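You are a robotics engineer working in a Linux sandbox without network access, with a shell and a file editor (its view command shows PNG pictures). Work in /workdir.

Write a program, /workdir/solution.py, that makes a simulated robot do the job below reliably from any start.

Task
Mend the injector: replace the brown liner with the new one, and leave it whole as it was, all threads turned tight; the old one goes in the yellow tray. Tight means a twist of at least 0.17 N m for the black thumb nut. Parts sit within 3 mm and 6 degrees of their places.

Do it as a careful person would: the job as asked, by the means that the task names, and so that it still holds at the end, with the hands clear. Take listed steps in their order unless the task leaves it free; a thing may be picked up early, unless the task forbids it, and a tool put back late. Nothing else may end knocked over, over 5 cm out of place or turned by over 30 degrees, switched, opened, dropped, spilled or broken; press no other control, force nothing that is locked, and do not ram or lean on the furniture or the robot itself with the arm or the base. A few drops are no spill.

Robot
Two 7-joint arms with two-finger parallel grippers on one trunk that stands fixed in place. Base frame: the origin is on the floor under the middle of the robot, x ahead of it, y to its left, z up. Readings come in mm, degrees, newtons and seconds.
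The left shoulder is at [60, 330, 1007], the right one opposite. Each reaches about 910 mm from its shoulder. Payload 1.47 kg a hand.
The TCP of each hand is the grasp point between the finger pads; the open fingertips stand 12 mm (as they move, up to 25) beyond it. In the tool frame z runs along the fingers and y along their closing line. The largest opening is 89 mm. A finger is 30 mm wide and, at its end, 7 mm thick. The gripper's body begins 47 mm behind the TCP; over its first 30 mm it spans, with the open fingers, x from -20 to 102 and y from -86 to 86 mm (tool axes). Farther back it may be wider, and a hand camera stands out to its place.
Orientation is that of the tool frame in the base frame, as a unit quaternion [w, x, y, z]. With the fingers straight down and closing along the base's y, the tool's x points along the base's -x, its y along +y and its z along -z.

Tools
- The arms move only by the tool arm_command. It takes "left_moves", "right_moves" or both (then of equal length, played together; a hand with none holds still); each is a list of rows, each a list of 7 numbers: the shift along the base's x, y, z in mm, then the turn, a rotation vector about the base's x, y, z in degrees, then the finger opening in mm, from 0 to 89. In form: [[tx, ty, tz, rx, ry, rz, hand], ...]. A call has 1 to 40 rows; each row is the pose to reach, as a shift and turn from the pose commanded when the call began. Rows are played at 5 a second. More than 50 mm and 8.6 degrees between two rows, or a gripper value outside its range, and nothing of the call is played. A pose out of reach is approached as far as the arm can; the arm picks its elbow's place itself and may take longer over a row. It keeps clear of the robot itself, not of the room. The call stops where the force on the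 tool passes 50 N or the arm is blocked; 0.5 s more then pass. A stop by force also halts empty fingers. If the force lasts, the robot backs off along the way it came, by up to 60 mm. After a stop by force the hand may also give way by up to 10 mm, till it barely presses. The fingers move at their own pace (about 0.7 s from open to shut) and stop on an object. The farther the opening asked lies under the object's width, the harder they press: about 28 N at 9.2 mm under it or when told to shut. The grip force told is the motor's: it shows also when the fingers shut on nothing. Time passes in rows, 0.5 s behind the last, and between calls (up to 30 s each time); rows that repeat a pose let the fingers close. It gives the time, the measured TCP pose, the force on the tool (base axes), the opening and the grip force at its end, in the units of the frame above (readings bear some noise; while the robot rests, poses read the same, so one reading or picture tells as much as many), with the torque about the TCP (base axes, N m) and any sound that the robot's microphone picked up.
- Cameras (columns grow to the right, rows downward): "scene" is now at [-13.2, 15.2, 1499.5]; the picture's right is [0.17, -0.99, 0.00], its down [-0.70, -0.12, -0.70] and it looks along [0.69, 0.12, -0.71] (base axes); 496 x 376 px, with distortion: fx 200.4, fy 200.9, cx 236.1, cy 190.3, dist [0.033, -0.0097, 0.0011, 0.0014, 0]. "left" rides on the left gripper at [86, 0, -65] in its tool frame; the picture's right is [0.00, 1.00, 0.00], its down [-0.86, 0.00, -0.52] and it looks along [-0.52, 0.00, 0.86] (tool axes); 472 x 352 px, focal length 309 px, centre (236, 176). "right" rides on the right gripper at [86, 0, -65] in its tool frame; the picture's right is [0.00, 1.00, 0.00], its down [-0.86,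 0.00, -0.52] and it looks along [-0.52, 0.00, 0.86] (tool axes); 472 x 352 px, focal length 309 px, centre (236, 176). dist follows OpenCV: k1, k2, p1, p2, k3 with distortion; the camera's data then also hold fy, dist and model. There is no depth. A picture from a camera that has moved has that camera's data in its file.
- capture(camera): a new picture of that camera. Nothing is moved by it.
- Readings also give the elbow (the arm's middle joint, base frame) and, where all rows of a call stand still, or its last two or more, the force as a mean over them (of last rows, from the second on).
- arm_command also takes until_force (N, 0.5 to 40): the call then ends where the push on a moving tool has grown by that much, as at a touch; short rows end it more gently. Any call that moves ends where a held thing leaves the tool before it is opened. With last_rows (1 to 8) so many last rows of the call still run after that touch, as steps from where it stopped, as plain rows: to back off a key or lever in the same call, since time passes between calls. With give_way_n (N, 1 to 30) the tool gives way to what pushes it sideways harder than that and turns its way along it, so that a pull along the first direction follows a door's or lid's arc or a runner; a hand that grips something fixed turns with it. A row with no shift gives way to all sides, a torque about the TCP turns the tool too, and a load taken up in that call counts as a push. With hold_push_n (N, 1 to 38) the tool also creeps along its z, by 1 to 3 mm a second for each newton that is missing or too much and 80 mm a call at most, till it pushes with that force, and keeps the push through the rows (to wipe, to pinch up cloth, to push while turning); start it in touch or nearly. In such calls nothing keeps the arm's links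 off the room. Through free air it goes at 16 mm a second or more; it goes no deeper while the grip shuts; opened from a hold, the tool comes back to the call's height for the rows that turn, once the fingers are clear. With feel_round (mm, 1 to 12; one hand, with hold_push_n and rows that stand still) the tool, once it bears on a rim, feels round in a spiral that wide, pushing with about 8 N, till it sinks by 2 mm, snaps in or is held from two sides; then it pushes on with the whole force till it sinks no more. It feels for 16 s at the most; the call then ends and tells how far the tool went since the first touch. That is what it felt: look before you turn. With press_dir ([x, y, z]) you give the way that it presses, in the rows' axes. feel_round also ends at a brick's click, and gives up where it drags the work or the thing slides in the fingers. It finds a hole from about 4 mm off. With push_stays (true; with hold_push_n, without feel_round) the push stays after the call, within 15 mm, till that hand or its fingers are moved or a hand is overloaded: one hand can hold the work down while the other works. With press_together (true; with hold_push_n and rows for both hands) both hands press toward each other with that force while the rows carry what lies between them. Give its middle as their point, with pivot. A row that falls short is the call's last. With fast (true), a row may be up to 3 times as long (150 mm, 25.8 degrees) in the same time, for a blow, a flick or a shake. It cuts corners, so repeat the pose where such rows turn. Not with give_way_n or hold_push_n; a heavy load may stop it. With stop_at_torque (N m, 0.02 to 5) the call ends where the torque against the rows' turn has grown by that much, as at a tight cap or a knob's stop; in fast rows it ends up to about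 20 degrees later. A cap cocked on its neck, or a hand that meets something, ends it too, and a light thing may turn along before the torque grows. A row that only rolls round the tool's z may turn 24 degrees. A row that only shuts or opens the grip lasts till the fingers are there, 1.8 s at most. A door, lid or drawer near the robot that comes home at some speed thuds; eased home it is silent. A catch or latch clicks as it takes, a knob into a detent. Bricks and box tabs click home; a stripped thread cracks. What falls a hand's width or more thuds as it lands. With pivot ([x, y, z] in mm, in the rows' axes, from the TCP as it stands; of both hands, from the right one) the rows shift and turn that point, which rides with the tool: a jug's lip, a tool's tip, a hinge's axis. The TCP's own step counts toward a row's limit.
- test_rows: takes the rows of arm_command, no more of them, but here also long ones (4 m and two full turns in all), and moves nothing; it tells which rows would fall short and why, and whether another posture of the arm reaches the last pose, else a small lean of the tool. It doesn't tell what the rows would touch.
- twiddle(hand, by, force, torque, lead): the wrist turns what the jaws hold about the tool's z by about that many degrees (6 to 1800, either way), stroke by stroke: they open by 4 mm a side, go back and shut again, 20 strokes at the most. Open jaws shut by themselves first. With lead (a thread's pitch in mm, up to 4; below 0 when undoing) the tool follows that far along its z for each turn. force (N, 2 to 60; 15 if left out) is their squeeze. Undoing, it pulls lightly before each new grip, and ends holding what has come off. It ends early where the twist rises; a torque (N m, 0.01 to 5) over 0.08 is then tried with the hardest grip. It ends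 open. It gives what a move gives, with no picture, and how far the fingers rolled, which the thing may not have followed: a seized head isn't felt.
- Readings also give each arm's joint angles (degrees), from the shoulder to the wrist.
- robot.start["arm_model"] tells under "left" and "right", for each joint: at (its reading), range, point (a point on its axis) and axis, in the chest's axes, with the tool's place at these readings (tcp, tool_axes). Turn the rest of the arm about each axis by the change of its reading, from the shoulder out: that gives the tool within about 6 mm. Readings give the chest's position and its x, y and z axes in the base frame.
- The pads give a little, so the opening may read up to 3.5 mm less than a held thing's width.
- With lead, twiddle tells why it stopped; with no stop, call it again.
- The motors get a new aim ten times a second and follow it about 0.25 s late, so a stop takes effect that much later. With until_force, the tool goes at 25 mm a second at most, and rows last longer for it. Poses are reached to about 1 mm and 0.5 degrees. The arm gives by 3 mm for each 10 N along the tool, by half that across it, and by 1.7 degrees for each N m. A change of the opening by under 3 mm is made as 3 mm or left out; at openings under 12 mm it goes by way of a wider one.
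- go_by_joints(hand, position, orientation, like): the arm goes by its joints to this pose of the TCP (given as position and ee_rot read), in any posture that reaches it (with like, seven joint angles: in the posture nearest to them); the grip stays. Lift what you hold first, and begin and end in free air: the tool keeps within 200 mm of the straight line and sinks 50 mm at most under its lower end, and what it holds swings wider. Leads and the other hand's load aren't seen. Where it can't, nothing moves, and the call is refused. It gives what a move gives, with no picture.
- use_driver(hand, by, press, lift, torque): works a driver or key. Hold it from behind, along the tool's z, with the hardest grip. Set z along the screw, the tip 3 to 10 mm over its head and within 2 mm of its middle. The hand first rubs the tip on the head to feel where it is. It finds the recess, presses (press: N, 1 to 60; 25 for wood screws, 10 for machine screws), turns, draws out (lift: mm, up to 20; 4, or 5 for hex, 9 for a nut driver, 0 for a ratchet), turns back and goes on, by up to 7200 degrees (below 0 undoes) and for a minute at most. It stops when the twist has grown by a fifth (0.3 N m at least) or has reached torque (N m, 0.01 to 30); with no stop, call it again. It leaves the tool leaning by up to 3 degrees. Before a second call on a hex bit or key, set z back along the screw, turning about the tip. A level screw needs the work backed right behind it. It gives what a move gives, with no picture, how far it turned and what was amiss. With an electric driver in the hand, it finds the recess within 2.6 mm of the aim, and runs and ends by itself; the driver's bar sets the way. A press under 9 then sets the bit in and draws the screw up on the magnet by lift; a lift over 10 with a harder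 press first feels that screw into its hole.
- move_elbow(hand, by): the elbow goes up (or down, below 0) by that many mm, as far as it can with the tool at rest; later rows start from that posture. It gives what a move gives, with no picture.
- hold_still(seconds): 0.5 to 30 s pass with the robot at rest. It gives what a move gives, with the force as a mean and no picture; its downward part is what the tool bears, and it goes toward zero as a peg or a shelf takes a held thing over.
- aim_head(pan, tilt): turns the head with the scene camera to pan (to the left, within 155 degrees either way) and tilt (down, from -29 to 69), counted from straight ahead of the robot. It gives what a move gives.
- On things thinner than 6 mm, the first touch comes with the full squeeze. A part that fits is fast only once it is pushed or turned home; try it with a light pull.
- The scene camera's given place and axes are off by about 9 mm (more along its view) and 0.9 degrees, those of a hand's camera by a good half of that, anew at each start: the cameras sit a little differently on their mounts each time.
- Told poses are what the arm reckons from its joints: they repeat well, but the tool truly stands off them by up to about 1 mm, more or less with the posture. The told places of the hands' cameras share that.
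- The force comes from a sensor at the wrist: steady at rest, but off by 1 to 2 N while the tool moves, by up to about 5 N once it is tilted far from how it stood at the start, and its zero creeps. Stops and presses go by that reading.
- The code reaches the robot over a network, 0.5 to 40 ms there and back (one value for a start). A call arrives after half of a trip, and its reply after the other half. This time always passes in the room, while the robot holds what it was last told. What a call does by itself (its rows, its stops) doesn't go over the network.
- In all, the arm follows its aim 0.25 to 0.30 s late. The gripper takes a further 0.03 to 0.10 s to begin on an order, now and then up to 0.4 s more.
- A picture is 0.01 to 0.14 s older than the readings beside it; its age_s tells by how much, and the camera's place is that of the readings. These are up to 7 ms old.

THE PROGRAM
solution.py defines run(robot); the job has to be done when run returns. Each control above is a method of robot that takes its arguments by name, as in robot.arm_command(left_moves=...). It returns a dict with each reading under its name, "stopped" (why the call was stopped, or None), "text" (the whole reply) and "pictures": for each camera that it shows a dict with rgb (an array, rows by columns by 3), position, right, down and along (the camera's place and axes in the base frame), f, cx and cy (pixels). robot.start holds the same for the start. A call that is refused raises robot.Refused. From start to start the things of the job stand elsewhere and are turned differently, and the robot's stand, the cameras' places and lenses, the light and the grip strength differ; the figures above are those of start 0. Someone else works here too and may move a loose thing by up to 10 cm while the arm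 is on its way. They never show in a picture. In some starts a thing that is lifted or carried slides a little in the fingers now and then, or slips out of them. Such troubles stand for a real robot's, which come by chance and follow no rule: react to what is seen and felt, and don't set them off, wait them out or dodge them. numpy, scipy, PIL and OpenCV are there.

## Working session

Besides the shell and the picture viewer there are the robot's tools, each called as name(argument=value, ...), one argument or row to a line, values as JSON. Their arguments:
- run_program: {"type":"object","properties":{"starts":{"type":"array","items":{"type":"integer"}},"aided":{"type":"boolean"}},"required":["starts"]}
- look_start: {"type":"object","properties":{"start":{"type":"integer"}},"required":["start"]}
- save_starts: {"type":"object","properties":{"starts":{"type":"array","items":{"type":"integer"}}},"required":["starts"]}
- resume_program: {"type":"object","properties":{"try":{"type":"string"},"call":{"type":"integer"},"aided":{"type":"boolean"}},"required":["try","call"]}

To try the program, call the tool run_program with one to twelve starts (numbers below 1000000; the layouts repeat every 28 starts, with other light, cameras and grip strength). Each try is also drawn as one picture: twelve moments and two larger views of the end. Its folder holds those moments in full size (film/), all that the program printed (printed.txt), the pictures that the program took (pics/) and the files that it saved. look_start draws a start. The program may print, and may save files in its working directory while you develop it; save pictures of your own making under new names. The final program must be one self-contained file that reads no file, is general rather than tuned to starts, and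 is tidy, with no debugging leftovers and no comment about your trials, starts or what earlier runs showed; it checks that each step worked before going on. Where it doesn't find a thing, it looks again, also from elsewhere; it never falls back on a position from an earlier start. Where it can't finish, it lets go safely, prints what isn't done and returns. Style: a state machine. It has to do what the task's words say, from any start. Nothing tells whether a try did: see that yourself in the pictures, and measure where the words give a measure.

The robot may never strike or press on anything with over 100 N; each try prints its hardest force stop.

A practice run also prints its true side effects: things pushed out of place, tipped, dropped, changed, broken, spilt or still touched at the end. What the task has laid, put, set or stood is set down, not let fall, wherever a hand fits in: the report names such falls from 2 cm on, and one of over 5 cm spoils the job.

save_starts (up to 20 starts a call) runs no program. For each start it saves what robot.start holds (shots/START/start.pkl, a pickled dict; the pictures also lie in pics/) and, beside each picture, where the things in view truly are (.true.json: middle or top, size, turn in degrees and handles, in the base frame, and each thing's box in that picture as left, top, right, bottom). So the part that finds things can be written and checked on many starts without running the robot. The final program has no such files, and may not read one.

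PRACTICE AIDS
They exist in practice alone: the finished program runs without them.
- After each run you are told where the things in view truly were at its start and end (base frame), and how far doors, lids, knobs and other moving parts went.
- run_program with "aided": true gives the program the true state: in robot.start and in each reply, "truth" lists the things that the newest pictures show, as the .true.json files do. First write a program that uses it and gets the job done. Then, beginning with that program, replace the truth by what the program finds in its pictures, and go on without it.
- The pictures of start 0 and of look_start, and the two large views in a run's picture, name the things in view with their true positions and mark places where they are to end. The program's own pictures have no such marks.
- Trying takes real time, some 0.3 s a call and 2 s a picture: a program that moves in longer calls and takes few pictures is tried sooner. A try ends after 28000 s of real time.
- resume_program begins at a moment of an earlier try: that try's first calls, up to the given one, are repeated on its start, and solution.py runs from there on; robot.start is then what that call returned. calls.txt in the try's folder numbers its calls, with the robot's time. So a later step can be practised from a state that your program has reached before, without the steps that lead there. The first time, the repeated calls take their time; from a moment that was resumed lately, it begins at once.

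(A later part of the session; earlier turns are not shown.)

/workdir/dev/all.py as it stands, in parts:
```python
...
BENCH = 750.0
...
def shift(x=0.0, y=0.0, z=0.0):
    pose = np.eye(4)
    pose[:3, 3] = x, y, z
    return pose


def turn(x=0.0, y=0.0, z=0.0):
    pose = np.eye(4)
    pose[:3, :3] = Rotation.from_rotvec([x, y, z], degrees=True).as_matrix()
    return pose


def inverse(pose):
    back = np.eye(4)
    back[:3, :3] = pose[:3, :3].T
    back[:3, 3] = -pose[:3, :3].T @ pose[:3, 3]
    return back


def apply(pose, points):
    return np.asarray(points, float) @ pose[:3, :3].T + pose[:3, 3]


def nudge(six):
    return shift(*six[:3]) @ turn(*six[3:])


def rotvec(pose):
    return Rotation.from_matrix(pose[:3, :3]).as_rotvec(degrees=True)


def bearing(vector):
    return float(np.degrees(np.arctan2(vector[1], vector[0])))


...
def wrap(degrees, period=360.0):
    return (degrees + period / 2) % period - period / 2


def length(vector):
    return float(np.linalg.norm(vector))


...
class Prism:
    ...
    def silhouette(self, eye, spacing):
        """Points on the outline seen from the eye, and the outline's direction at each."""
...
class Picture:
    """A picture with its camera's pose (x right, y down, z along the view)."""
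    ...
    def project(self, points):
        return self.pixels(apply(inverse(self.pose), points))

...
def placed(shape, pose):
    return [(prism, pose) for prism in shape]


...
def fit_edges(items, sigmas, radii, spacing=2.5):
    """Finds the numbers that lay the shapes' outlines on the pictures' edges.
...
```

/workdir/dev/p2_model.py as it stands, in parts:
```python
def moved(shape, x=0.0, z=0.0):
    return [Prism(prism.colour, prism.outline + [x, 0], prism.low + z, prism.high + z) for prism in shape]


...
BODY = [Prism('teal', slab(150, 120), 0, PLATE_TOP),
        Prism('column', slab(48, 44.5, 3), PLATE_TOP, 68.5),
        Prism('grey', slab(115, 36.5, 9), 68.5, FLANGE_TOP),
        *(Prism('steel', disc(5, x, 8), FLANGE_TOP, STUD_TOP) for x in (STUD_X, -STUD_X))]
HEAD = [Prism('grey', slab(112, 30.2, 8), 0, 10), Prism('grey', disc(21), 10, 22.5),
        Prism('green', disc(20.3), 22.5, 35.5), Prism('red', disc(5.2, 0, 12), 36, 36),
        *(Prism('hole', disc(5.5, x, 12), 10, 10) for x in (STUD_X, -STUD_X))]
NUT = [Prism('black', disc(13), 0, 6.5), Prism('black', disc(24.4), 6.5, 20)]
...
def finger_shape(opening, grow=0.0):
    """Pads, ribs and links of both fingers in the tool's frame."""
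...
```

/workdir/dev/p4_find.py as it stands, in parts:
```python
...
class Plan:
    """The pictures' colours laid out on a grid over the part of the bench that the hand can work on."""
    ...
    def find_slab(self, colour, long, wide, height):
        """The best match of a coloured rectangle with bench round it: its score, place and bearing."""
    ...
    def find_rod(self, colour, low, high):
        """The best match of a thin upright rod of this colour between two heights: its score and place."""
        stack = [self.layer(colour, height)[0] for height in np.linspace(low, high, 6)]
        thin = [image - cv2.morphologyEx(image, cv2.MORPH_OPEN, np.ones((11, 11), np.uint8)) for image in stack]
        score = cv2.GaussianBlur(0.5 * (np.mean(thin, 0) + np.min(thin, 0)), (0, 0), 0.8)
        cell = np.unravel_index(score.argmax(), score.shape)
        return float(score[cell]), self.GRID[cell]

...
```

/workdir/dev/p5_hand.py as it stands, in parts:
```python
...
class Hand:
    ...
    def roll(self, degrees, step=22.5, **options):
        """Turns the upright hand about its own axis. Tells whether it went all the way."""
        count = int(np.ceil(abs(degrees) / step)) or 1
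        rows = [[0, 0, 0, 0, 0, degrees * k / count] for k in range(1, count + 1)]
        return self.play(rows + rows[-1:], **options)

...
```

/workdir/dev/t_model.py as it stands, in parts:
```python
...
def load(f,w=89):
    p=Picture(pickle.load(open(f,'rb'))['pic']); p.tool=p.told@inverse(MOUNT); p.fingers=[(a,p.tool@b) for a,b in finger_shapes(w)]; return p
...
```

```bash
cd /workdir; cat dev/p5_hand.py dev/x_calib.py dev/debug.py dev/mont.py
```

```text
# ---------------------------------------------------------------- the hand

class Trouble(Exception):
    """A step didn't work."""


class Slipped(Trouble):
    """The held thing has left the fingers."""


def stance(position, yaw, pitch=0.0):
    """The tool's pose. At yaw 0 its camera looks along x; a pitch above 0 swings the fingers that way."""
    return shift(*position) @ turn(z=yaw) @ turn(y=180 - pitch)


class Hand:
    """One arm with its gripper and camera. Its yaw is counted on through the range of the last joint."""
    STRETCH, WRIST_BACK, WRIST_ASIDE = 641.0, 247.0, 76.0

    def __init__(self, robot, side):
        self.robot, self.side = robot, side
        self.sense = 1 if side == 'left' else -1
        self.shoulder = np.add(robot.start['chest position'], robot.start['arm_model'][side]['point'][0])
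        self.reply = robot.start
        self.opening = 89.0
        self.holding = False
        self.mount = inverse(self.pose) @ Picture(robot.start['pictures'][side]).told

    def reading(self, name):
        return np.array(self.reply[f'{self.side}_{name}'], float)

    @property
    def position(self):
        return self.reading('position')

    @property
    def width(self):
        return float(self.reading('width'))

    @property
    def pose(self):
        pose = shift(*self.position)
        pose[:3, :3] = Rotation.from_quat(np.roll(self.reading('ee_rot'), -1)).as_matrix()
        return pose

    @property
    def yaw(self):
        expected = self.mid_yaw(self.position) + self.sense * self.reading('joint angles')[6]
        return expected + wrap(bearing(self.pose[:3, 1]) - 90 - expected)

    @property
    def pitch(self):
        fingers = self.pose[:3, 2]
        return float(np.degrees(np.arctan2(fingers @ heading(self.yaw), -fingers[2])))

    def mid_yaw(self, position):
        """The yaw at which the last joint stands in the middle of its range."""
        return bearing(position - self.shoulder) + 180 * self.sense

    def easy_yaw(self, position, yaw, period=360.0):
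        """Of the yaws that are alike, the one that suits the last joint."""
        liked = self.mid_yaw(position) - (0 if period > 180 else 45 * self.sense)
        return liked + wrap(yaw - liked, period)

    def slack(self, pose):
        """By how much the arm could stretch beyond this pose."""
        fingers = pose[:3, 2]
        arm = pose[:3, 3] - self.WRIST_BACK * fingers - self.shoulder
        aside = arm - (arm @ fingers) * fingers
        return self.STRETCH - length(arm - self.WRIST_ASIDE * aside / length(aside))

    def within_reach(self, position, spare=12.0):
        """The nearest place that the hand reaches with the fingers down."""
        position = np.array(position, float)
        while self.slack(stance(position, 0)) < spare:
            position = position - 3 * heading(bearing(position - self.shoulder))
        return position

    def play(self, rows, **options):
        """Plays rows of shift and turn with the present opening. Tells whether they ran to their end."""
        rows = [[float(value) for value in (*row, self.opening)] for row in rows]
        self.reply = self.robot.arm_command(**{self.side + '_moves': rows}, **options)
        if self.holding and self.width < 2:
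            self.holding = False
            raise Slipped('it slipped out of the fingers')
        return not self.reply['stopped']

    def go(self, position=None, yaw=None, pitch=0.0, step=35.0, exact=False):
        """Goes straight to a pose through free air and makes sure that it got there."""
        goal = np.r_[self.position if position is None else position, self.yaw if yaw is None else yaw, pitch]
        target = stance(goal[:3], *goal[3:])
        for attempt in range(8):
            now, back = np.r_[self.position, self.yaw, self.pitch], inverse(self.pose)
            way = goal - now
            off, askew = length(way[:3]), abs(way[3]) + abs(way[4])
            if attempt and off < (0.3 if exact and attempt < 3 else 1.5) and askew < 1.0:
                return
            count = int(np.ceil(max(off / step, length(way[3:]) / 7.5, 1)))
            rows = []
            for share in np.arange(1, min(count, 21) + 1) / count:
                spot = now + way * share
                rows.append([*(spot[:3] - now[:3]), *rotvec(stance(spot[:3], *spot[3:]) @ back)])
            if not self.play(rows + rows[-1:] * (2 if count <= 21 else 0)):
                raise Trouble('the hand was stopped on its way')
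            if 'out of reach' in self.reply['text'] and length(self.position - target[:3, 3]) > off - 2 > 0:
                break
        raise Trouble('a pose is out of reach')

    def slide(self, way, step=10.0, **options):
        """Shifts the hand without turning it. Tells whether it went all the way."""
        way = np.asarray(way, float)
        count = int(np.clip(np.ceil(length(way) / step), 1, 39))
        rows = [[*(way * k / count), 0, 0, 0] for k in range(1, count + 1)]
        return self.play(rows + rows[-1:], **options)

    def touch(self, way, force=2.0, step=1.5):
        """Shifts the hand till it meets something. Tells whether it did."""
        return not self.slide(way, step, until_force=force)

    def roll(self, degrees, step=22.5, **options):
        """Turns the upright hand about its own axis. Tells whether it went all the way."""
        count = int(np.ceil(abs(degrees) / step)) or 1
        rows = [[0, 0, 0, 0, 0, degrees * k / count] for k in range(1, count + 1)]
        return self.play(rows + rows[-1:], **options)

    def open_to(self, opening):
        self.opening, self.holding = opening, False
        self.play([[0] * 6] * 2)

    def unwind(self, position, yaw):
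        """Goes by the joints to a pose with the fingers down, in the plain posture with the elbow up."""
        like = [-self.sense * bearing(position - self.shoulder), 20, 0, 90, 0, 70, self.sense * (yaw - self.mid_yaw(position))]
        orientation = np.roll(Rotation.from_matrix(stance(position, yaw)[:3, :3]).as_quat(), 1)
        self.reply = self.robot.go_by_joints(hand=self.side, position=[float(value) for value in position],
                                             orientation=orientation.tolist(), like=[float(value) for value in like])

    def look(self):
        picture = Picture(self.robot.capture(camera=self.side)['pictures'][self.side])
        picture.tool = self.pose
        picture.pose = picture.tool @ self.mount
        picture.fingers = placed(finger_shape(self.width, 1.5), picture.tool)
        return picture


def run(robot):
    hand, other = Hand(robot, 'left'), Hand(robot, 'right')
    other.unwind(np.array([330., -480, 1100]), -45)
    hand.reply = other.reply
    pics=[]
    p=np.array([430.,330,1080]); hand.unwind(p, 45); hand.go(p,45,-12); pics.append(hand.look())
    scene=Picture(robot.capture(camera='scene')['pictures']['scene'])
    hand.go([470,160,1080],15,-12); pics.append(hand.look())
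    hand.go([480,-30,1080],-10,-12); pics.append(hand.look())
    plan=Plan(pics)
    s,c,yaw=plan.find_slab('teal',150,120,BENCH+10); dbg('body',s,c,yaw)
    dbg('tray',*plan.find_slab('yellow',130,110,BENCH+15)); dbg('rod',*plan.find_rod('blue',790,828))
    for z,order in((990,1),(905,-1)):
        p=hand.within_reach(c+z*UP); m=hand.mid_yaw(p)
        hand.go(p,m-135*order)
        for k in range(4):
            if k: hand.roll(90*order)
            hand.look()


# ======== development logging
import pickle as _pickle, time as _time
np.set_printoptions(precision=1, suppress=True, linewidth=170)
_LOG = []
_LAST = {}
_look = Hand.look
def _logged_look(self):
    p = _look(self)
    _LOG.append(dict(data=_LAST['pic'], tool=p.tool, width=self.width, mount=self.mount, truth=_LAST.get('truth'), clock=self.reply['clock'], tag=_LAST.get('tag')))
    _pickle.dump(_LOG[-1], open('v%03d.pkl' % (len(_LOG) - 1), 'wb'))
    return p
Hand.look = _logged_look
class _Spy:
    def __init__(s, robot):
        s.r = robot; s.start = robot.start; s.Refused = robot.Refused; s.f = open('trace.txt', 'w'); s.n = 0
    def __getattr__(s, name):
        def call(**kw):
            s.n += 1
            r = getattr(s.r, name)(**kw)
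            if name == 'capture':
                _LAST['pic'] = r['pictures'][kw['camera']]; _LAST['truth'] = r.get('truth')
                if kw['camera'] == 'scene': _pickle.dump(_LAST['pic'], open('scene%d.pkl' % s.n, 'wb'))
                s.f.write('%d capture %s v%03d\n' % (s.n, kw['camera'], len(_LOG)))
            elif 'clock' in r:
                rows = kw.get('left_moves')
                arg = ('%dx%s' % (len(rows), np.round(rows[-1], 1)) if rows else '') + ''.join(' %s=%s' % (k, v) for k, v in kw.items() if not k.endswith('_moves') and k not in ('like', 'orientation'))
                ex = ' | '.join(l for l in r['text'].split('\n') if not l.startswith(('clock', 'left_', 'right_', 'chest', 'head pan', 'left joints', 'right joints')))
                s.f.write('%d %.1f %s %s -> %s w%.1f g%.0f F%s T%s J%s %s\n' % (s.n, r['clock'], name[:3], arg, r['left_position'], r['left_width'], r['left_grasp_force'], r['left_ft_force'], r['left_ft_torque'], [round(j) for j in r['left_joint angles']], ex[:260]))
                _LAST['clock'] = r['clock']
            _LAST['n'] = s.n
            s.f.flush()
            return r
        return call
def dbg(*a):
    print('[%d %.0fs v%d]' % (_LAST.get('n', 0), _LAST.get('clock', 0), len(_LOG) - 1), *[round(x, 2) if isinstance(x, float) else x for x in a])
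_run = run
def run(robot):
    t = _time.time()
    try: _run(_Spy(robot))
    finally: print('real time %.0f s' % (_time.time() - t))
import sys
from PIL import Image, ImageDraw
out=sys.argv[1]; cols=int(sys.argv[2]); sc=float(sys.argv[3]); rot=int(sys.argv[4]); fs=sys.argv[5:]
ims=[Image.open(f).convert('RGB') for f in fs]
ims=[i.rotate(180) if rot else i for i in ims]
ims=[i.resize((int(i.width*sc),int(i.height*sc)),Image.BICUBIC) for i in ims]
w=max(i.width for i in ims);h=max(i.height for i in ims)
W=Image.new('RGB',(w*cols,h*((len(ims)+cols-1)//cols)))
for k,i in enumerate(ims):
    ImageDraw.Draw(i).text((3,3),fs[k].split('/')[-1],fill=(255,255,0))
    W.paste(i,((k%cols)*w,(k//cols)*h))
W.save(out)
```

```bash
cd /workdir; cat dev/t_model.py | head -120; cat runs/012_start0/trace.txt; cat runs/012_start0/printed.txt; nproc; free -g
```

```text
import pickle,glob,sys
for f in('p1_geom','p2_model','p3_fit'): exec(open(f'/workdir/dev/{f}.py').read())
np.set_printoptions(precision=2,suppress=True,linewidth=150)
MOUNT=shift(87.4,0.5,-64); MOUNT[:3,:3]=Rotation.from_matrix(np.array([[0,1,0],[-0.855,0,-0.5187],[-0.5187,0,0.855]]).T).as_matrix()
def load(f,w=89):
    p=Picture(pickle.load(open(f,'rb'))['pic']); p.tool=p.told@inverse(MOUNT); p.fingers=[(a,p.tool@b) for a,b in finger_shapes(w)]; return p
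def draw(p,scene,sc=3,crop=None):
    im=cv2.resize(p.rgb.astype('u1'),None,fx=sc,fy=sc,interpolation=cv2.INTER_CUBIC)
    for pr,pose in scene:
        eye=apply(inverse(pose),p.pose[:3,3]); pts,_=pr.silhouette(eye,1.5)
        top=np.vstack([np.linspace(a,b,max(2,int(length(a-b)/2))) for a,b in zip(pr.outline,np.roll(pr.outline,1,0))])
        pts=np.vstack([pts,np.c_[top,np.full(len(top),pr.high)]])
        for u,v in (p.project(apply(pose,pts))+0.5)*sc-0.5: cv2.circle(im,(int(round(u)),int(round(v))),1 if sc>4 else 0,(255,0,255),-1)
    im=im[::-1,::-1]
    if crop: im=im[crop[1]*sc:crop[3]*sc,crop[0]*sc:crop[2]*sc]
    return im
def save(ims,cols,name='tmp/a.png'):
    while len(ims)%cols: ims.append(ims[0]*0)
    cv2.imwrite('/workdir/'+name,np.vstack([np.hstack(ims[i:i+cols]) for i in range(0,len(ims),cols)])[...,::-1])
def assembled(): 
    def mv(sh,x,z): return [Prism(p.colour,p.outline+[x,0],p.low+z,p.high+z) for p in sh]
    return BODY+mv(HEAD,0,76)+mv(NUT,45,86)+mv(NUT,-45,86)
if __name__=='__main__':
    ps=[load(f) for f in sorted(glob.glob('runs/007_start9/A*.pkl'))]
    B=shift(576,119,750)@turn(z=-69); ALL=assembled()
    items=[(p,ALL[:1],placed(ALL[1:],B),lambda x,p=p:(p.told@nudge(x[:6]),B@nudge([x[6],x[7],x[8],0,0,x[9]]))) for p in ps]
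    x,q=fit_edges(items,[10]*3+[2]*3+[5,5,5,5],[14,10,6,4,3,2,2]); print(x,np.array(q).T)
    B=B@nudge([x[6],x[7],x[8],0,0,x[9]])
    save([draw(ps[k],placed(ALL,B),4,(116,56,356,296)) for k in (0,2,7,9)],2)
1 1.6 go_  hand=right position=[330.0, -480.0, 1100.0] -> [471.9, 449.2, 1053.7] w88.8 g0 F[-0.1, 0.0, 0.1] T[0.01, -0.01, 0.01] J[-89, -24, 60, 112, 21, 80, 146] 
2 7.8 go_  hand=left position=[430.0, 330.0, 1080.0] -> [430.3, 330.0, 1080.3] w88.8 g0 F[0.4, -0.1, 0.1] T[0.03, 0.07, 0.01] J[1, -21, -1, 119, 0, 82, -135] 
3 9.2 arm 4x[-0.3  0.  -0.3 -8.4  8.5  0.2 89. ] -> [429.8, 330.1, 1079.9] w88.8 g0 F[0.0, 0.1, 0.2] T[0.0, -0.02, -0.01] J[1, -14, -5, 112, 6, 91, -139] 
4 capture left v000
5 capture scene v001
6 11.2 arm 7x[  40.2 -170.1    0.1   -0.3    0.   -30.3   89. ] -> [469.7, 159.7, 1079.7] w88.8 g0 F[-0.1, -0.1, 0.1] T[0.02, -0.01, -0.01] J[12, 2, 6, 95, 6, 93, -146] 
7 capture left v001
8 13.4 arm 8x[  10.3 -189.7    0.3   -0.1   -0.   -25.1   89. ] -> [480.0, -29.7, 1079.5] w88.8 g0 F[0.2, 0.0, -0.1] T[0.01, 0.03, -0.01] J[27, 29, 17, 59, -2, 104, -147] 
9 capture left v002
10 18.5 arm 12x[182.  281.7 -89.5   3.  -12.2  47.6  89. ] -> [662.6, 252.1, 990.2] w88.8 g0 F[0.0, -0.3, -0.3] T[0.06, 0.0, -0.01] J[6, 27, 2, 77, -1, 76, -135] 
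11 capture left v003
12 20.1 arm 5x[ 0.  0.  0.  0.  0. 90. 89.] -> [662.8, 251.4, 990.8] w88.8 g0 F[0.1, -0.1, 0.1] T[0.02, 0.02, 0.0] J[17, 28, -13, 76, 6, 76, -48] 
13 capture left v004
14 21.7 arm 5x[ 0.  0.  0.  0.  0. 90. 89.] -> [662.4, 252.4, 990.4] w88.8 g0 F[0.5, -0.2, -0.2] T[0.04, 0.07, -0.01] J[26, 29, -26, 76, 13, 77, 38] 
15 capture left v005
16 23.3 arm 5x[ 0.  0.  0.  0.  0. 90. 89.] -> [661.9, 251.5, 990.7] w88.8 g0 F[0.1, -0.2, -0.2] T[0.02, 0.02, 0.0] J[37, 33, -42, 76, 22, 79, 123] 
17 capture left v006
18 24.9 arm 5x[  0.1   0.5 -85.7  -0.   -0.    0.1  89. ] -> [662.1, 252.4, 904.6] w88.8 g0 F[0.3, 0.1, -0.1] T[-0.01, 0.03, -0.01] J[37, 36, -40, 86, 24, 67, 120] 
19 capture left v007
20 26.4 arm 5x[  0.   0.   0.   0.   0. -90.  89.] -> [662.6, 252.4, 904.9] w88.8 g0 F[0.2, -0.3, -0.2] T[0.05, 0.02, -0.01] J[25, 32, -23, 86, 13, 65, 37] 
21 capture left v008
22 28.0 arm 5x[  0.   0.   0.   0.   0. -90.  89.] -> [662.4, 252.3, 904.6] w88.8 g0 F[-0.2, -0.2, 0.0] T[0.04, -0.02, 0.01] J[14, 30, -9, 87, 4, 64, -48] 
23 capture left v009
24 29.6 arm 5x[  0.   0.   0.   0.   0. -90.  89.] -> [662.0, 252.2, 904.2] w88.8 g0 F[0.4, -0.4, 0.0] T[0.07, 0.05, 0.0] J[4, 30, 5, 87, -3, 63, -134] 
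25 capture left v010
[9 13s v2] body 0.61 [662. 252.   0.] 80.0
[9 13s v2] tray 0.82 [716.  22.   0.] 0.0
[9 13s v2] rod 0.46 [744. 424.   0.]
real time 15 s
2
               total        used        free      shared  buff/cache   available
Mem:               3           0           3           0           0           3
Swap:              0           0           0
```

```bash
cd /workdir; python3 - <<'E'
import pickle,json
d=pickle.load(open('runs/012_start0/v005.pkl','rb'))
print(json.dumps(d['truth'],indent=0)[:3000].replace('\n',' '))
print({k:(v if k!='rgb' else v.shape) for k,v in d['data'].items()})
E
ls runs/012_start0 runs/012_start0/pics; python3 dev/mont.py /tmp/m.png 4 0.9 0 runs/012_start0/pics/*left*.png
```

```text
[ { "name": "injector body", "centre": [ 670.0, 250.0, 799.0 ], "size": [ 150.0, 120.0, 99.0 ], "yaw": -100.0, "tilt": 0, "foot_top_z": [ 750.0, 849.0 ] }, { "name": "injector head", "centre": [ 670.0, 250.0, 844.0 ], "size": [ 112.0, 30.0, 36.0 ], "yaw": -100.0, "tilt": 0, "foot_top_z": [ 826.0, 862.0 ] }, { "name": "black thumb nut", "centre": [ 678.0, 294.0, 846.0 ], "size": [ 25.0, 25.0, 20.0 ], "yaw": -100.0, "tilt": 0, "foot_top_z": [ 836.0, 856.0 ] }, { "name": "black thumb nut", "centre": [ 662.0, 206.0, 846.0 ], "size": [ 25.0, 25.0, 20.0 ], "yaw": -100.0, "tilt": 0, "foot_top_z": [ 836.0, 856.0 ] }, { "name": "split scrap", "top": [ 714.0, 18.0, 754.0 ], "size": [ 104.0, 124.0 ], "yaw": -89.0 }, { "name": "liner holder", "centre": [ 742.0, 424.0, 767.0 ], "size": [ 70.0, 60.0, 35.0 ], "yaw": -76.0, "tilt": 0, "foot_top_z": [ 750.0, 785.0 ] }, { "name": "yellow tray", "centre": [ 714.0, 18.0, 762.0 ], "size": [ 110.0, 130.0, 24.0 ], "yaw": -89.0, "tilt": 0, "foot_top_z": [ 750.0, 774.0 ] }, { "name": "vial cap", "centre": [ 954.0, 100.0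, 782.0 ], "size": [ 12.0, 12.0, 7.0 ], "yaw": -90.0, "tilt": 0, "foot_top_z": [ 779.0, 786.0 ] }, { "name": "vial cap", "centre": [ 954.0, 57.0, 782.0 ], "size": [ 12.0, 12.0, 7.0 ], "yaw": -90.0, "tilt": 0, "foot_top_z": [ 779.0, 786.0 ] }, { "name": "injector leaflet", "centre": [ 1036.0, 409.0, 883.0 ], "size": [ 420.0, 193.0, 265.0 ], "yaw": -91.0, "tilt": 0, "foot_top_z": [ 750.0, 1015.0 ] }, { "name": "preparation rack", "centre": [ 990.0, 50.0, 761.0 ], "size": [ 122.0, 93.0, 22.0 ], "yaw": -90.0, "tilt": 0, "foot_top_z": [ 750.0, 772.0 ] } ]
{'position': array([ 729.2,  305.4, 1054.4]), 'right': array([ 0.6121, -0.7908,  0.0016]), 'down': array([-0.6778, -0.5236,  0.5161]), 'along': array([-0.4073, -0.317 , -0.8565]), 'f': 308.8, 'cx': 236.0, 'cy': 176.0, 'age_s': 0.028, 'rgb': (352, 472, 3)}
runs/012_start0:
calls.txt
film
film.png
pics
printed.txt
scene5.pkl
solution.py
trace.txt
v000.pkl
v001.pkl
v002.pkl
v003.pkl
v004.pkl
v005.pkl
v006.pkl
v007.pkl
v008.pkl
v009.pkl
v010.pkl

runs/012_start0/pics:
000_left.json
000_left.png
000_right.json
000_right.png
000_scene.json
000_scene.png
005_left.json
005_left.png
006_scene.json
006_scene.png
008_left.json
008_left.png
010_left.json
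010_left.png
013_left.json
013_left.png
015_left.json
015_left.png
017_left.json
017_left.png
019_left.json
019_left.png
022_left.json
022_left.png
024_left.json
024_left.png
026_left.json
026_left.png
028_left.json
028_left.png
```

View /tmp/m.png

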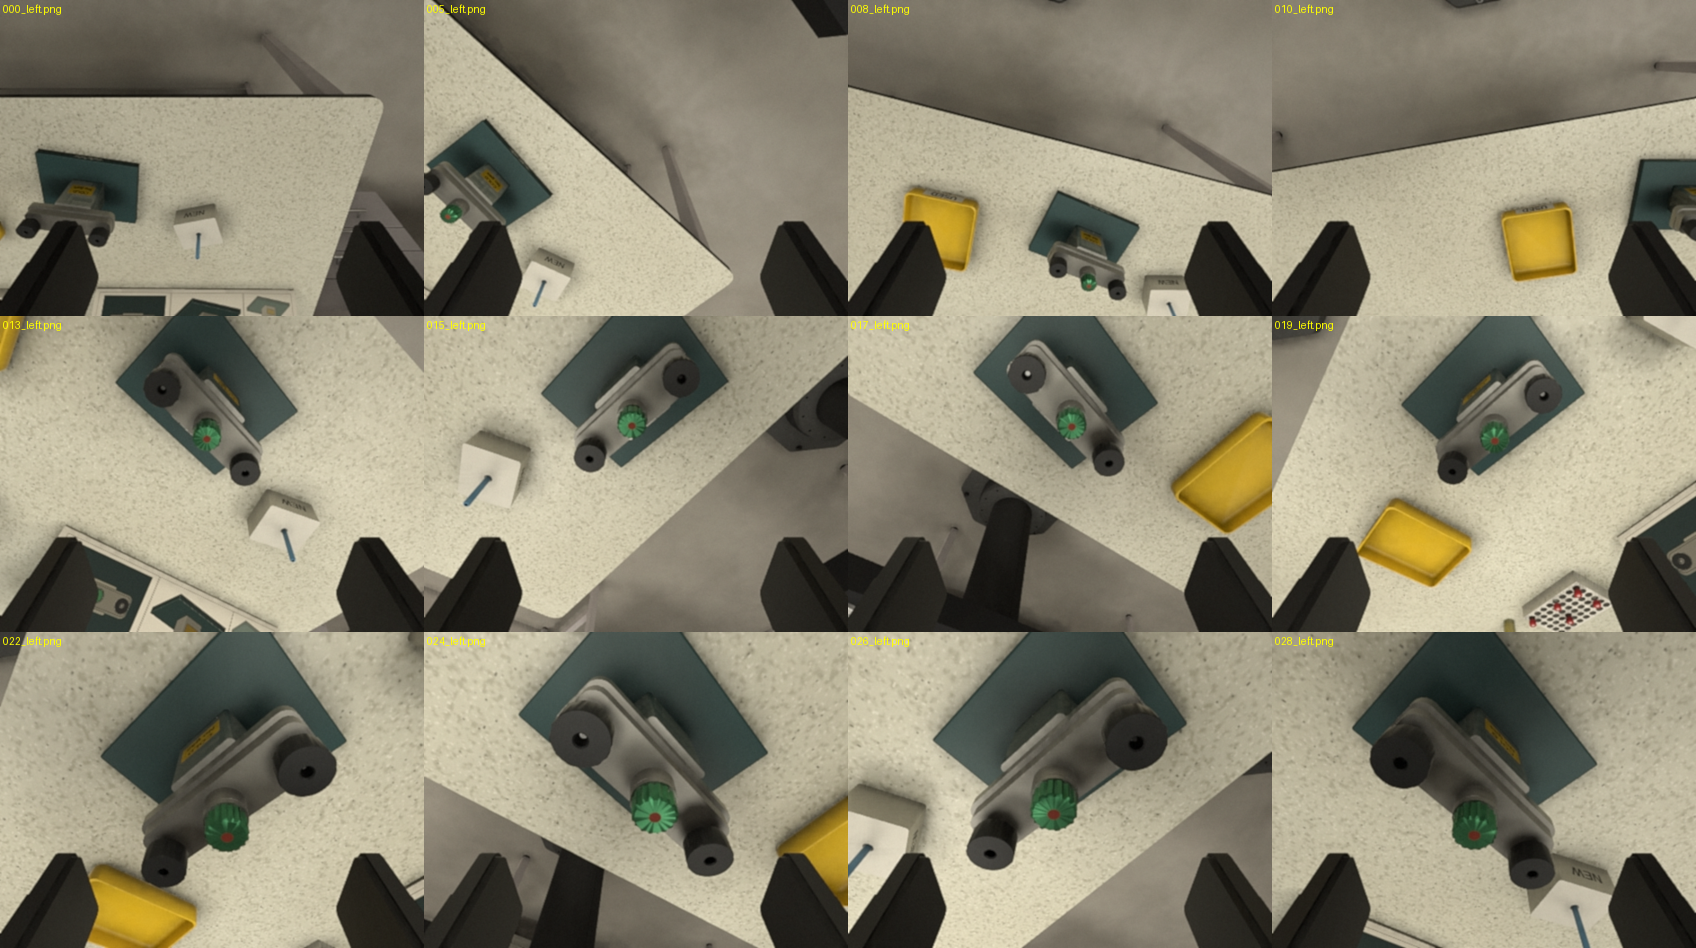

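```bash
mkdir -p /workdir/tmp; cd /workdir; cat > dev/off.py <<'E'
import pickle,glob,sys,time
for f in('p1_geom','p2_model','p3_fit','p4_find','p5_hand'): exec(open(f'/workdir/dev/{f}.py').read())
np.set_printoptions(precision=2,suppress=True,linewidth=170)
def load(f,mount=None):
    d=pickle.load(open(f,'rb')); p=Picture(d['data']); p.tool=d['tool']; p.mount=d['mount'] if mount is None else mount
    p.pose=p.tool@p.mount; p.fingers=placed(finger_shape(d['width'],1.5),p.tool); p.truth=d['truth']; p.width=d['width']; return p
def true(p,name):
    return [t for t in p.truth or [] if t['name']==name]
def draw(p,scene,sc=3,crop=None):
    im=cv2.resize(p.rgb.astype('u1'),None,fx=sc,fy=sc,interpolation=cv2.INTER_CUBIC)
    for pr,pose in scene:
        eye=apply(inverse(pose),p.pose[:3,3]); pts,_=pr.silhouette(eye,1.5)
        top=np.vstack([np.linspace(a,b,max(2,int(length(a-b)/2))) for a,b in zip(pr.outline,np.roll(pr.outline,1,0))])
        pts=np.vstack([pts,np.c_[top,np.full(len(top),pr.high)]])
        for u,v in (p.project(apply(pose,pts))+0.5)*sc-0.5: cv2.circle(im,(int(round(u)),int(round(v))),1 if sc>4 else 0,(255,0,255),-1)
    if crop: im=im[crop[1]*sc:crop[3]*sc,crop[0]*sc:crop[2]*sc]
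    return im
def save(ims,cols,name='/tmp/a.png'):
    while len(ims)%cols: ims.append(ims[0]*0)
    cv2.imwrite(name,np.vstack([np.hstack(ims[i:i+cols]) for i in range(0,len(ims),cols)])[...,::-1])
WHOLE=BODY+moved(HEAD,0,76)+moved(NUT,45,86)+moved(NUT,-45,86)
E
cat > dev/t_cal.py <<'E'
exec(open('/workdir/dev/off.py').read())
for d in sorted(glob.glob('/workdir/runs/012_start*')):
    ps=[load(f) for f in sorted(glob.glob(d+'/v*.pkl'))]
    t=true(ps[5],'injector body')[0]
    t0=time.time()
    s,c,yaw=Plan(ps[3:7]).find_slab('teal',150,120,BENCH+10)
    B=shift(c[0],c[1],BENCH)@turn(z=yaw)
    items=[(p,WHOLE,[],lambda x,p=p:(p.tool@p.mount@nudge(x[:6]),B@nudge([x[6],x[7],x[8],0,0,x[9]]))) for p in ps[3:]]
    x,q=fit_edges(items,[10]*3+[2]*3+[8,8,3,5],[14,10,6,4,3,2,2])
    B2=B@nudge([x[6],x[7],x[8],0,0,x[9]])
    print(d[-8:],'%.1fs'%(time.time()-t0),'rough',s,c[:2]-t['centre'][:2],wrap(yaw-t['yaw'],180),'mount',x[:6],'body err',B2[:3,3]-[*t['centre'][:2],750],round(wrap(bearing(B2[:3,0])-t['yaw'],180),2),np.array(q)[:,0])
    M=ps[0].mount@nudge(x[:6])
    print('   M',M[:3,3],rotvec(M))
    for p in ps[3:]:
        y,q=fit_edges([(p,WHOLE,[],lambda x,p=p:(p.tool@M,shift(*x[:3])@B2@turn(z=x[3])))],[5,5,3,3],[4,3,2,2])
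        y2,q=fit_edges([(p,WHOLE,[],lambda x,p=p:(p.tool@M,shift(*x[:2])@B2@turn(z=x[2])))],[5,5,3],[4,3,2,2])
        print('      ',y,y2,q)
E
python3 dev/t_cal.py
```

```text
2_start0 2.2s rough 0.5909468531608582 [2. 2.] -4.0 mount [-3.31  3.03 11.   -0.6   0.33 -0.91] body err [0.29 0.33 0.76] 0.86 [0.92 0.92 0.91 0.9  0.92 0.9  0.91 0.9 ]
   M [ 79.7   -3.1  -56.16] [-25.   -24.79  86.53]
       [-0.04  0.28 -0.4  -0.14] [-0.1   0.21 -0.14] [(np.float64(0.9069767441860465), 273)]
       [ 0.51  0.08 -0.15  0.06] [0.52 0.05 0.05] [(np.float64(0.8952702702702703), 265)]
       [-0.15 -0.03 -0.38  0.02] [-0.09  0.03  0.02] [(np.float64(0.90625), 261)]
       [ 0.   -0.08 -0.21  0.01] [-0.04 -0.05  0.01] [(np.float64(0.9015384615384615), 293)]
       [-0.04 -0.07  0.04  0.06] [-0.03 -0.07  0.07] [(np.float64(0.92578125), 237)]
       [ 0.01 -0.13  0.21 -0.02] [-0.01 -0.16 -0.02] [(np.float64(0.8921933085501859), 240)]
       [ 0.14 -0.08  0.19  0.01] [ 0.12 -0.05  0.  ] [(np.float64(0.916030534351145), 240)]
       [-0.1   0.16  0.09 -0.07] [-0.09  0.16 -0.07] [(np.float64(0.8627450980392157), 220)]
_start11 2.2s rough 0.7057889103889465 [-1. -1.] -2.0 mount [ 4.81 -0.09 -5.36  0.12 -0.89  0.14] body err [-0.67  0.21  0.38] -0.9 [0.95 0.93 0.94 0.93 0.89 0.92 0.87 0.89]
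   M [ 90.44   5.21 -68.54] [-23.71 -24.93  88.07]
       [ 0.05  0.11 -0.49  0.01] [-0.03  0.07  0.01] [(np.float64(0.9472222222222222), 341)]
       [ 0.22 -0.04 -0.03  0.08] [ 0.23 -0.05  0.07] [(np.float64(0.9373040752351097), 299)]
       [-0.02 -0.19  0.03 -0.03] [-0.02 -0.19 -0.03] [(np.float64(0.9331395348837209), 321)]
       [-0.23 -0.2  -0.3  -0.01] [-0.26 -0.14 -0.02] [(np.float64(0.9130434782608695), 294)]
       [-0.03 -0.    0.11  0.01] [-0.01 -0.04  0.01] [(np.float64(0.8893129770992366), 233)]
       [-0.02  0.02 -0.02  0.02] [-0.02  0.02  0.02] [(np.float64(0.9152046783625731), 313)]
       [ 0.19  0.01  0.21 -0.05] [ 0.15  0.05 -0.05] [(np.float64(0.8863636363636364), 234)]
       [-0.01  0.17  0.06  0.  ] [0.01 0.17 0.01] [(np.float64(0.8914956011730205), 304)]
_start14 2.2s rough 0.5686132907867432 [-1.  4.] 6.0 mount [-7.31  2.4   3.67  0.11 -0.31 -0.05] body err [0.73 0.   1.03] 0.27 [0.93 0.94 0.92 0.95 0.91 0.87 0.88 0.91]
   M [ 83.84  -6.21 -61.9 ] [-24.08 -24.55  87.53]
       [ 0.19 -0.06 -0.39  0.04] [ 0.05 -0.05  0.03] [(np.float64(0.9337979094076655), 268)]
       [ 0.16  0.21 -0.45  0.07] [0.14 0.08 0.06] [(np.float64(0.9358974358974359), 219)]
       [-0.17 -0.15 -0.02  0.06] [-0.16 -0.15  0.05] [(np.float64(0.9365671641791045), 251)]
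       [ 0.1  -0.02 -0.39  0.  ] [0.02 0.1  0.02] [(np.float64(0.9545454545454546), 315)]
       [-0.06  0.28  0.07  0.08] [-0.04  0.25  0.08] [(np.float64(0.8960244648318043), 293)]
       [-0.23 -0.31  0.04 -0.03] [-0.24 -0.31 -0.04] [(np.float64(0.8703703703703703), 235)]
       [ 0.1  -0.04  0.07  0.02] [0.08 0.04 0.02] [(np.float64(0.8731343283582089), 234)]
       [-0.23  0.04  0.2  -0.07] [-0.16  0.03 -0.07] [(np.float64(0.9118773946360154), 238)]
2_start2 2.1s rough 0.7339072823524475 [-1.  0.] -1.0 mount [ 0.23 -1.26  2.15 -0.57  0.15 -0.36] body err [-0.15 -0.44  0.67] 0.16 [0.92 0.96 0.93 0.96 0.91 0.93 0.94 0.86]
   M [ 86.27   1.83 -61.71] [-24.74 -24.78  87.25]
       [-0.26 -0.55  0.46  0.08] [-0.1  -0.51  0.07] [(np.float64(0.9212121212121213), 304)]
       [-0.08  0.01 -0.11  0.04] [-0.06 -0.01  0.04] [(np.float64(0.9601328903654485), 289)]
       [-0.13  0.36 -0.08  0.02] [-0.11  0.37  0.02] [(np.float64(0.9459459459459459), 280)]
       [ 0.13  0.01 -0.19 -0.02] [ 0.08  0.05 -0.02] [(np.float64(0.9495548961424333), 320)]
       [ 0.09 -0.01  0.15  0.04] [ 0.12 -0.03  0.04] [(np.float64(0.9128919860627178), 262)]
       [-0.03 -0.01 -0.04 -0.01] [-0.02 -0.01 -0.  ] [(np.float64(0.9251968503937008), 235)]
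       [ 0.01  0.01 -0.23 -0.04] [ 0.06 -0.04 -0.05] [(np.float64(0.9496644295302014), 283)]
       [-0.18  0.02  0.29  0.03] [-0.09  0.05  0.03] [(np.float64(0.8629629629629629), 233)]
_start20 2.1s rough 0.7356522083282471 [-1.  0.] -1.0 mount [  1.8    1.6  -10.17  -0.09   0.21  -0.23] body err [0.03 1.13 0.09] -0.41 [0.92 0.92 0.91 0.94 0.91 0.93 0.9  0.84]
   M [ 89.42   3.24 -73.78] [-24.48 -24.22  87.26]
       [ 0.02 -0.01  0.14 -0.14] [ 0.06  0.01 -0.14] [(np.float64(0.9230769230769231), 288)]
       [ 0.05  0.14 -0.2   0.01] [ 0.05  0.07 -0.  ] [(np.float64(0.9233449477351916), 265)]
       [-0.05 -0.09 -0.16  0.13] [-0.01 -0.07  0.13] [(np.float64(0.9110320284697508), 256)]
       [-0.02 -0.09 -0.47  0.03] [-0.1   0.03  0.04] [(np.float64(0.9439775910364145), 337)]
       [ 0.15 -0.06 -0.3   0.02] [0.09 0.09 0.02] [(np.float64(0.9129129129129129), 304)]
       [-0.06  0.19  0.    0.05] [-0.06  0.2   0.05] [(np.float64(0.8897338403041825), 234)]
       [-0.21 -0.06 -0.04 -0.03] [-0.2  -0.08 -0.03] [(np.float64(0.8807339449541285), 288)]
       [-0.07 -0.28  0.53 -0.13] [ 0.1  -0.22 -0.14] [(np.float64(0.8913857677902621), 238)]
_start24 2.1s rough 0.677001953125 [0. 2.] -2.0 mount [ 2.4   5.86  0.45  0.08 -0.82  0.16] body err [-0.08 -0.14  0.78] -0.8 [0.95 0.94 0.92 0.94 0.9  0.85 0.87 0.93]
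   M [ 82.65   2.7  -66.56] [-23.87 -24.98  87.92]
       [ 0.15 -0.2  -0.01 -0.02] [ 0.14 -0.2  -0.02] [(np.float64(0.9560439560439561), 261)]
       [-0.19  0.77 -0.93 -0.06] [-0.22  0.43 -0.01] [(np.float64(0.9717741935483871), 241)]
       [ 0.07 -0.19  0.01 -0.26] [ 0.07 -0.19 -0.26] [(np.float64(0.9166666666666666), 242)]
       [ 0.13  0.09 -0.15  0.02] [0.1  0.12 0.02] [(np.float64(0.9402985074626866), 315)]
       [-0.07  0.06 -0.08 -0.01] [-0.08  0.09 -0.02] [(np.float64(0.8847352024922118), 284)]
       [ 0.06 -0.13  0.28 -0.01] [ 0.01 -0.14  0.  ] [(np.float64(0.8634361233480177), 196)]
       [ 0.09  0.56 -0.29  0.03] [0.1  0.42 0.02] [(np.float64(0.9326599326599326), 277)]
       [-0.12 -0.02  0.04  0.11] [-0.1  -0.02  0.11] [(np.float64(0.9201520912547528), 242)]
2_start5 2.1s rough 0.7360179424285889 [ 1. -2.] 0.0 mount [ 1.43 -0.88  1.72 -0.69 -0.3   1.65] body err [ 1.44 -1.09  1.34] -1.38 [0.93 0.92 0.9  0.91 0.74 0.86 0.86 0.74]
   M [ 85.62   0.19 -62.21] [-25.13 -24.83  89.15]
       [ 0.38 -0.33 -0.36 -0.04] [ 0.31 -0.33 -0.03] [(np.float64(0.9032258064516129), 280)]
       [ 0.   -0.06 -0.05  0.03] [-0.   -0.07  0.03] [(np.float64(0.9147540983606557), 279)]
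       [ 0.24 -0.31 -0.09 -0.08] [ 0.26 -0.3  -0.09] [(np.float64(0.8932038834951457), 276)]
       [ 0.32 -0.22 -0.19 -0.03] [ 0.31 -0.19 -0.04] [(np.float64(0.8855218855218855), 263)]
       [-0.16  0.03 -0.39  0.2 ] [-0.12  0.03  0.11] [(np.float64(0.8203125), 210)]
       [-0.12  0.2   0.24  0.02] [-0.16  0.19 -0.  ] [(np.float64(0.9116465863453815), 227)]
       [ 0.   -0.08  0.36 -0.1 ] [ 0.03 -0.02 -0.05] [(np.float64(0.8525179856115108), 237)]
       [-0.04  0.24 -0.65 -0.1 ] [-0.08  0.23  0.02] [(np.float64(0.7846153846153846), 204)]
2_start6 2.1s rough 0.7618137001991272 [0. 0.] -1.0 mount [ 5.29  0.97 -4.26  0.2  -1.36  0.92] body err [ 0.28 -0.08 -0.01] -1.64 [0.93 0.93 0.95 0.94 0.9  0.9  0.9  0.84]
   M [ 86.57   5.19 -68.15] [-23.37 -25.15  88.87]
       [ 0.05 -0.03 -0.25 -0.05] [-0.01 -0.07 -0.06] [(np.float64(0.9300291545189504), 319)]
       [-0.25 -0.35 -0.24 -0.07] [-0.23 -0.41 -0.05] [(np.float64(0.9290123456790124), 301)]
       [-0.08 -0.   -0.13 -0.04] [-0.05  0.01 -0.04] [(np.float64(0.9473684210526315), 324)]
       [ 0.09 -0.36 -0.39 -0.01] [ 0.06 -0.27  0.01] [(np.float64(0.9538461538461539), 310)]
       [ 0.1  -0.06 -0.05 -0.  ] [ 0.09 -0.04  0.  ] [(np.float64(0.9035369774919614), 281)]
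       [0.1  0.19 0.2  0.02] [0.06 0.16 0.03] [(np.float64(0.8945454545454545), 246)]
       [ 0.05  0.18 -0.02  0.01] [0.05 0.17 0.01] [(np.float64(0.9225806451612903), 286)]
       [-0.52 -0.19  0.54 -0.09] [-0.37 -0.08 -0.  ] [(np.float64(0.8405797101449275), 232)]
```

```bash
cd /workdir; cat > dev/t_cal.py <<'E'
exec(open('/workdir/dev/off.py').read())
for d in sorted(glob.glob('/workdir/runs/012_start*')):
    ps=[load(f) for f in sorted(glob.glob(d+'/v*.pkl'))]
    t=true(ps[5],'injector body')[0]
    t0=time.time()
    s,c,yaw=Plan(ps[3:7]).find_slab('teal',150,120,BENCH+10)
    B=shift(c[0],c[1],BENCH)@turn(z=yaw)
    items=[(p,WHOLE,[],lambda x,p=p:(p.tool@p.mount@nudge(x[:6]),B@nudge([x[6],x[7],0,0,0,x[8]]))) for p in ps]
    x,q=fit_edges(items,[10]*3+[2]*3+[8,8,5],[14,10,6,4,3,2,2])
    B2=B@nudge([x[6],x[7],0,0,0,x[8]])
    print(d[-8:],'%.1fs'%(time.time()-t0),'mount',x[:6],'body err',B2[:3,3]-[*t['centre'][:2],750],round(wrap(bearing(B2[:3,0])-t['yaw'],180),2),np.array(q)[:,0],np.array(q)[:3,1])
    M=ps[0].mount@nudge(x[:6])
    for p in ps: p.pose=p.tool@M
    pl=Plan(ps); s,c,yaw=pl.find_slab('yellow',130,110,BENCH+18); tt=[true(p,'yellow tray') for p in ps if true(p,'yellow tray')][0][0]
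    s2,c2=pl.find_rod('blue',790,828); tr=[true(p,'liner holder') for p in ps if true(p,'liner holder')][0][0]
    print('    tray',round(s,2),c[:2]-tt['centre'][:2],wrap(yaw-tt['yaw']-90,180),'rod',round(s2,2),c2[:2]-tr['centre'][:2], 'grasp?')
E
python3 dev/t_cal.py; python3 - <<'E'
import json,glob,numpy as np
for k in range(28):
    T={}
    for f in glob.glob(f'/workdir/shots/{k}/**/*.true.json',recursive=True):
        d=json.load(open(f)); d=d if isinstance(d,list) else d.get('things',d)
        for t in d: T.setdefault(t['name'],t)
    b=T['injector body']; c=np.array(b['centre'][:2]); u=np.array([np.cos(np.radians(b['yaw'])),np.sin(np.radians(b['yaw']))]); s=np.array([60,330])
    az=np.degrees(np.arctan2(*(c-s)[::-1]))
    print(k,c,b['yaw'],'d %.0f far %.0f az %.0f rel %.0f'%(np.linalg.norm(c-s),max(np.linalg.norm(c+45*u*g-s) for g in(1,-1)),az,(b['yaw']-az+90)%180-90),'holder',T['liner holder']['centre'][:2],'%.0f'%np.linalg.norm(T['liner holder']['centre'][:2]-s),'tray',T['yellow tray']['centre'][:2],T['yellow tray']['yaw'],'%.0f'%np.linalg.norm(T['yellow tray']['centre'][:2]-s))
E
```

```text
2_start0 2.9s mount [-1.62  2.86 11.82 -0.51 -0.29  0.04] body err [0.25 0.19 0.  ] -0.28 [0.93 0.95 0.81 0.91 0.92 0.9  0.9  0.92 0.88 0.92 0.89] [218. 278.  77.]
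    tray 0.81 [ 2. -2.] -1.0 rod 0.72 [2. 2.] grasp?
_start11 2.5s mount [ 3.94 -0.26 -5.05  0.13 -0.61 -0.33] body err [-0.66  0.24  0.  ] -0.35 [0.96 0.96 0.95 0.95 0.93 0.94 0.92 0.9  0.92 0.88 0.88] [281. 310. 214.]
    tray 0.8 [ 1. -2.] 1.0 rod 0.7 [1. 1.] grasp?
_start14 2.4s mount [-6.76  2.09  4.54  0.19 -0.51  0.31] body err [ 0.56 -0.22  0.  ] -0.15 [0.   0.92 0.97 0.93 0.94 0.91 0.95 0.92 0.91 0.87 0.9 ] [  0. 197. 287.]
    tray 0.77 [ 2. -4.] -1.0 rod 0.81 [ 0. -1.] grasp?
2_start2 2.6s mount [ 0.44 -1.26  2.92 -0.47  0.08 -0.22] body err [-0.14 -0.47  0.  ] -0.0 [1.   0.98 0.96 0.92 0.95 0.94 0.96 0.93 0.93 0.94 0.85] [125. 264. 126.]
    tray 0.79 [ 1. -3.] -6.0 rod 0.89 [1. 0.] grasp?
_start20 2.5s mount [ 1.6   1.88 -9.96  0.    0.31 -0.51] body err [0.03 1.22 0.  ] -0.11 [1.   0.98 0.94 0.94 0.92 0.91 0.95 0.9  0.9  0.91 0.87] [ 57. 172. 181.]
    tray 0.79 [ 1. -1.] 1.0 rod 0.81 [1. 1.] grasp?
_start24 2.5s mount [ 1.59  5.51  1.14  0.1  -0.55 -0.18] body err [-0.    0.06  0.  ] -0.38 [0.   0.99 0.97 0.95 0.93 0.96 0.94 0.9  0.84 0.86 0.95] [  0. 198. 311.]
    tray 0.79 [ 2. -4.] -6.0 rod 0.86 [ 0. -1.] grasp?
2_start5 2.5s mount [-0.28 -1.02  2.87 -0.55  0.28  0.82] body err [ 1.4  -1.07  0.  ] -0.4 [1.   0.99 0.94 0.93 0.92 0.89 0.91 0.8  0.75 0.81 0.84] [ 46. 295. 321.]
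    tray 0.78 [ 4. -9.] 1.0 rod 0.86 [ 3. -1.] grasp?
2_start6 2.5s mount [ 2.1   0.9  -4.33  0.2  -0.29 -0.79] body err [ 0.3  -0.06  0.  ] 0.36 [0.95 0.97 0.92 0.93 0.93 0.95 0.94 0.89 0.9  0.9  0.83] [273. 330. 267.]
    tray 0.82 [ 1. -2.] -1.0 rod 0.79 [-2.  0.] grasp?
0 [670. 250.] -100.0 d 615 far 619 az -7 rel 87 holder [742.0, 424.0] 688 tray [714.0, 18.0] -89.0 725
1 [589. 226.] -63.0 d 539 far 568 az -11 rel -52 holder [634.0, 410.0] 580 tray [609.0, -14.0] -54.0 648Traceback (most recent call last):
  File "<stdin>", line 9, in <module>
KeyError: 'liner holder'
```

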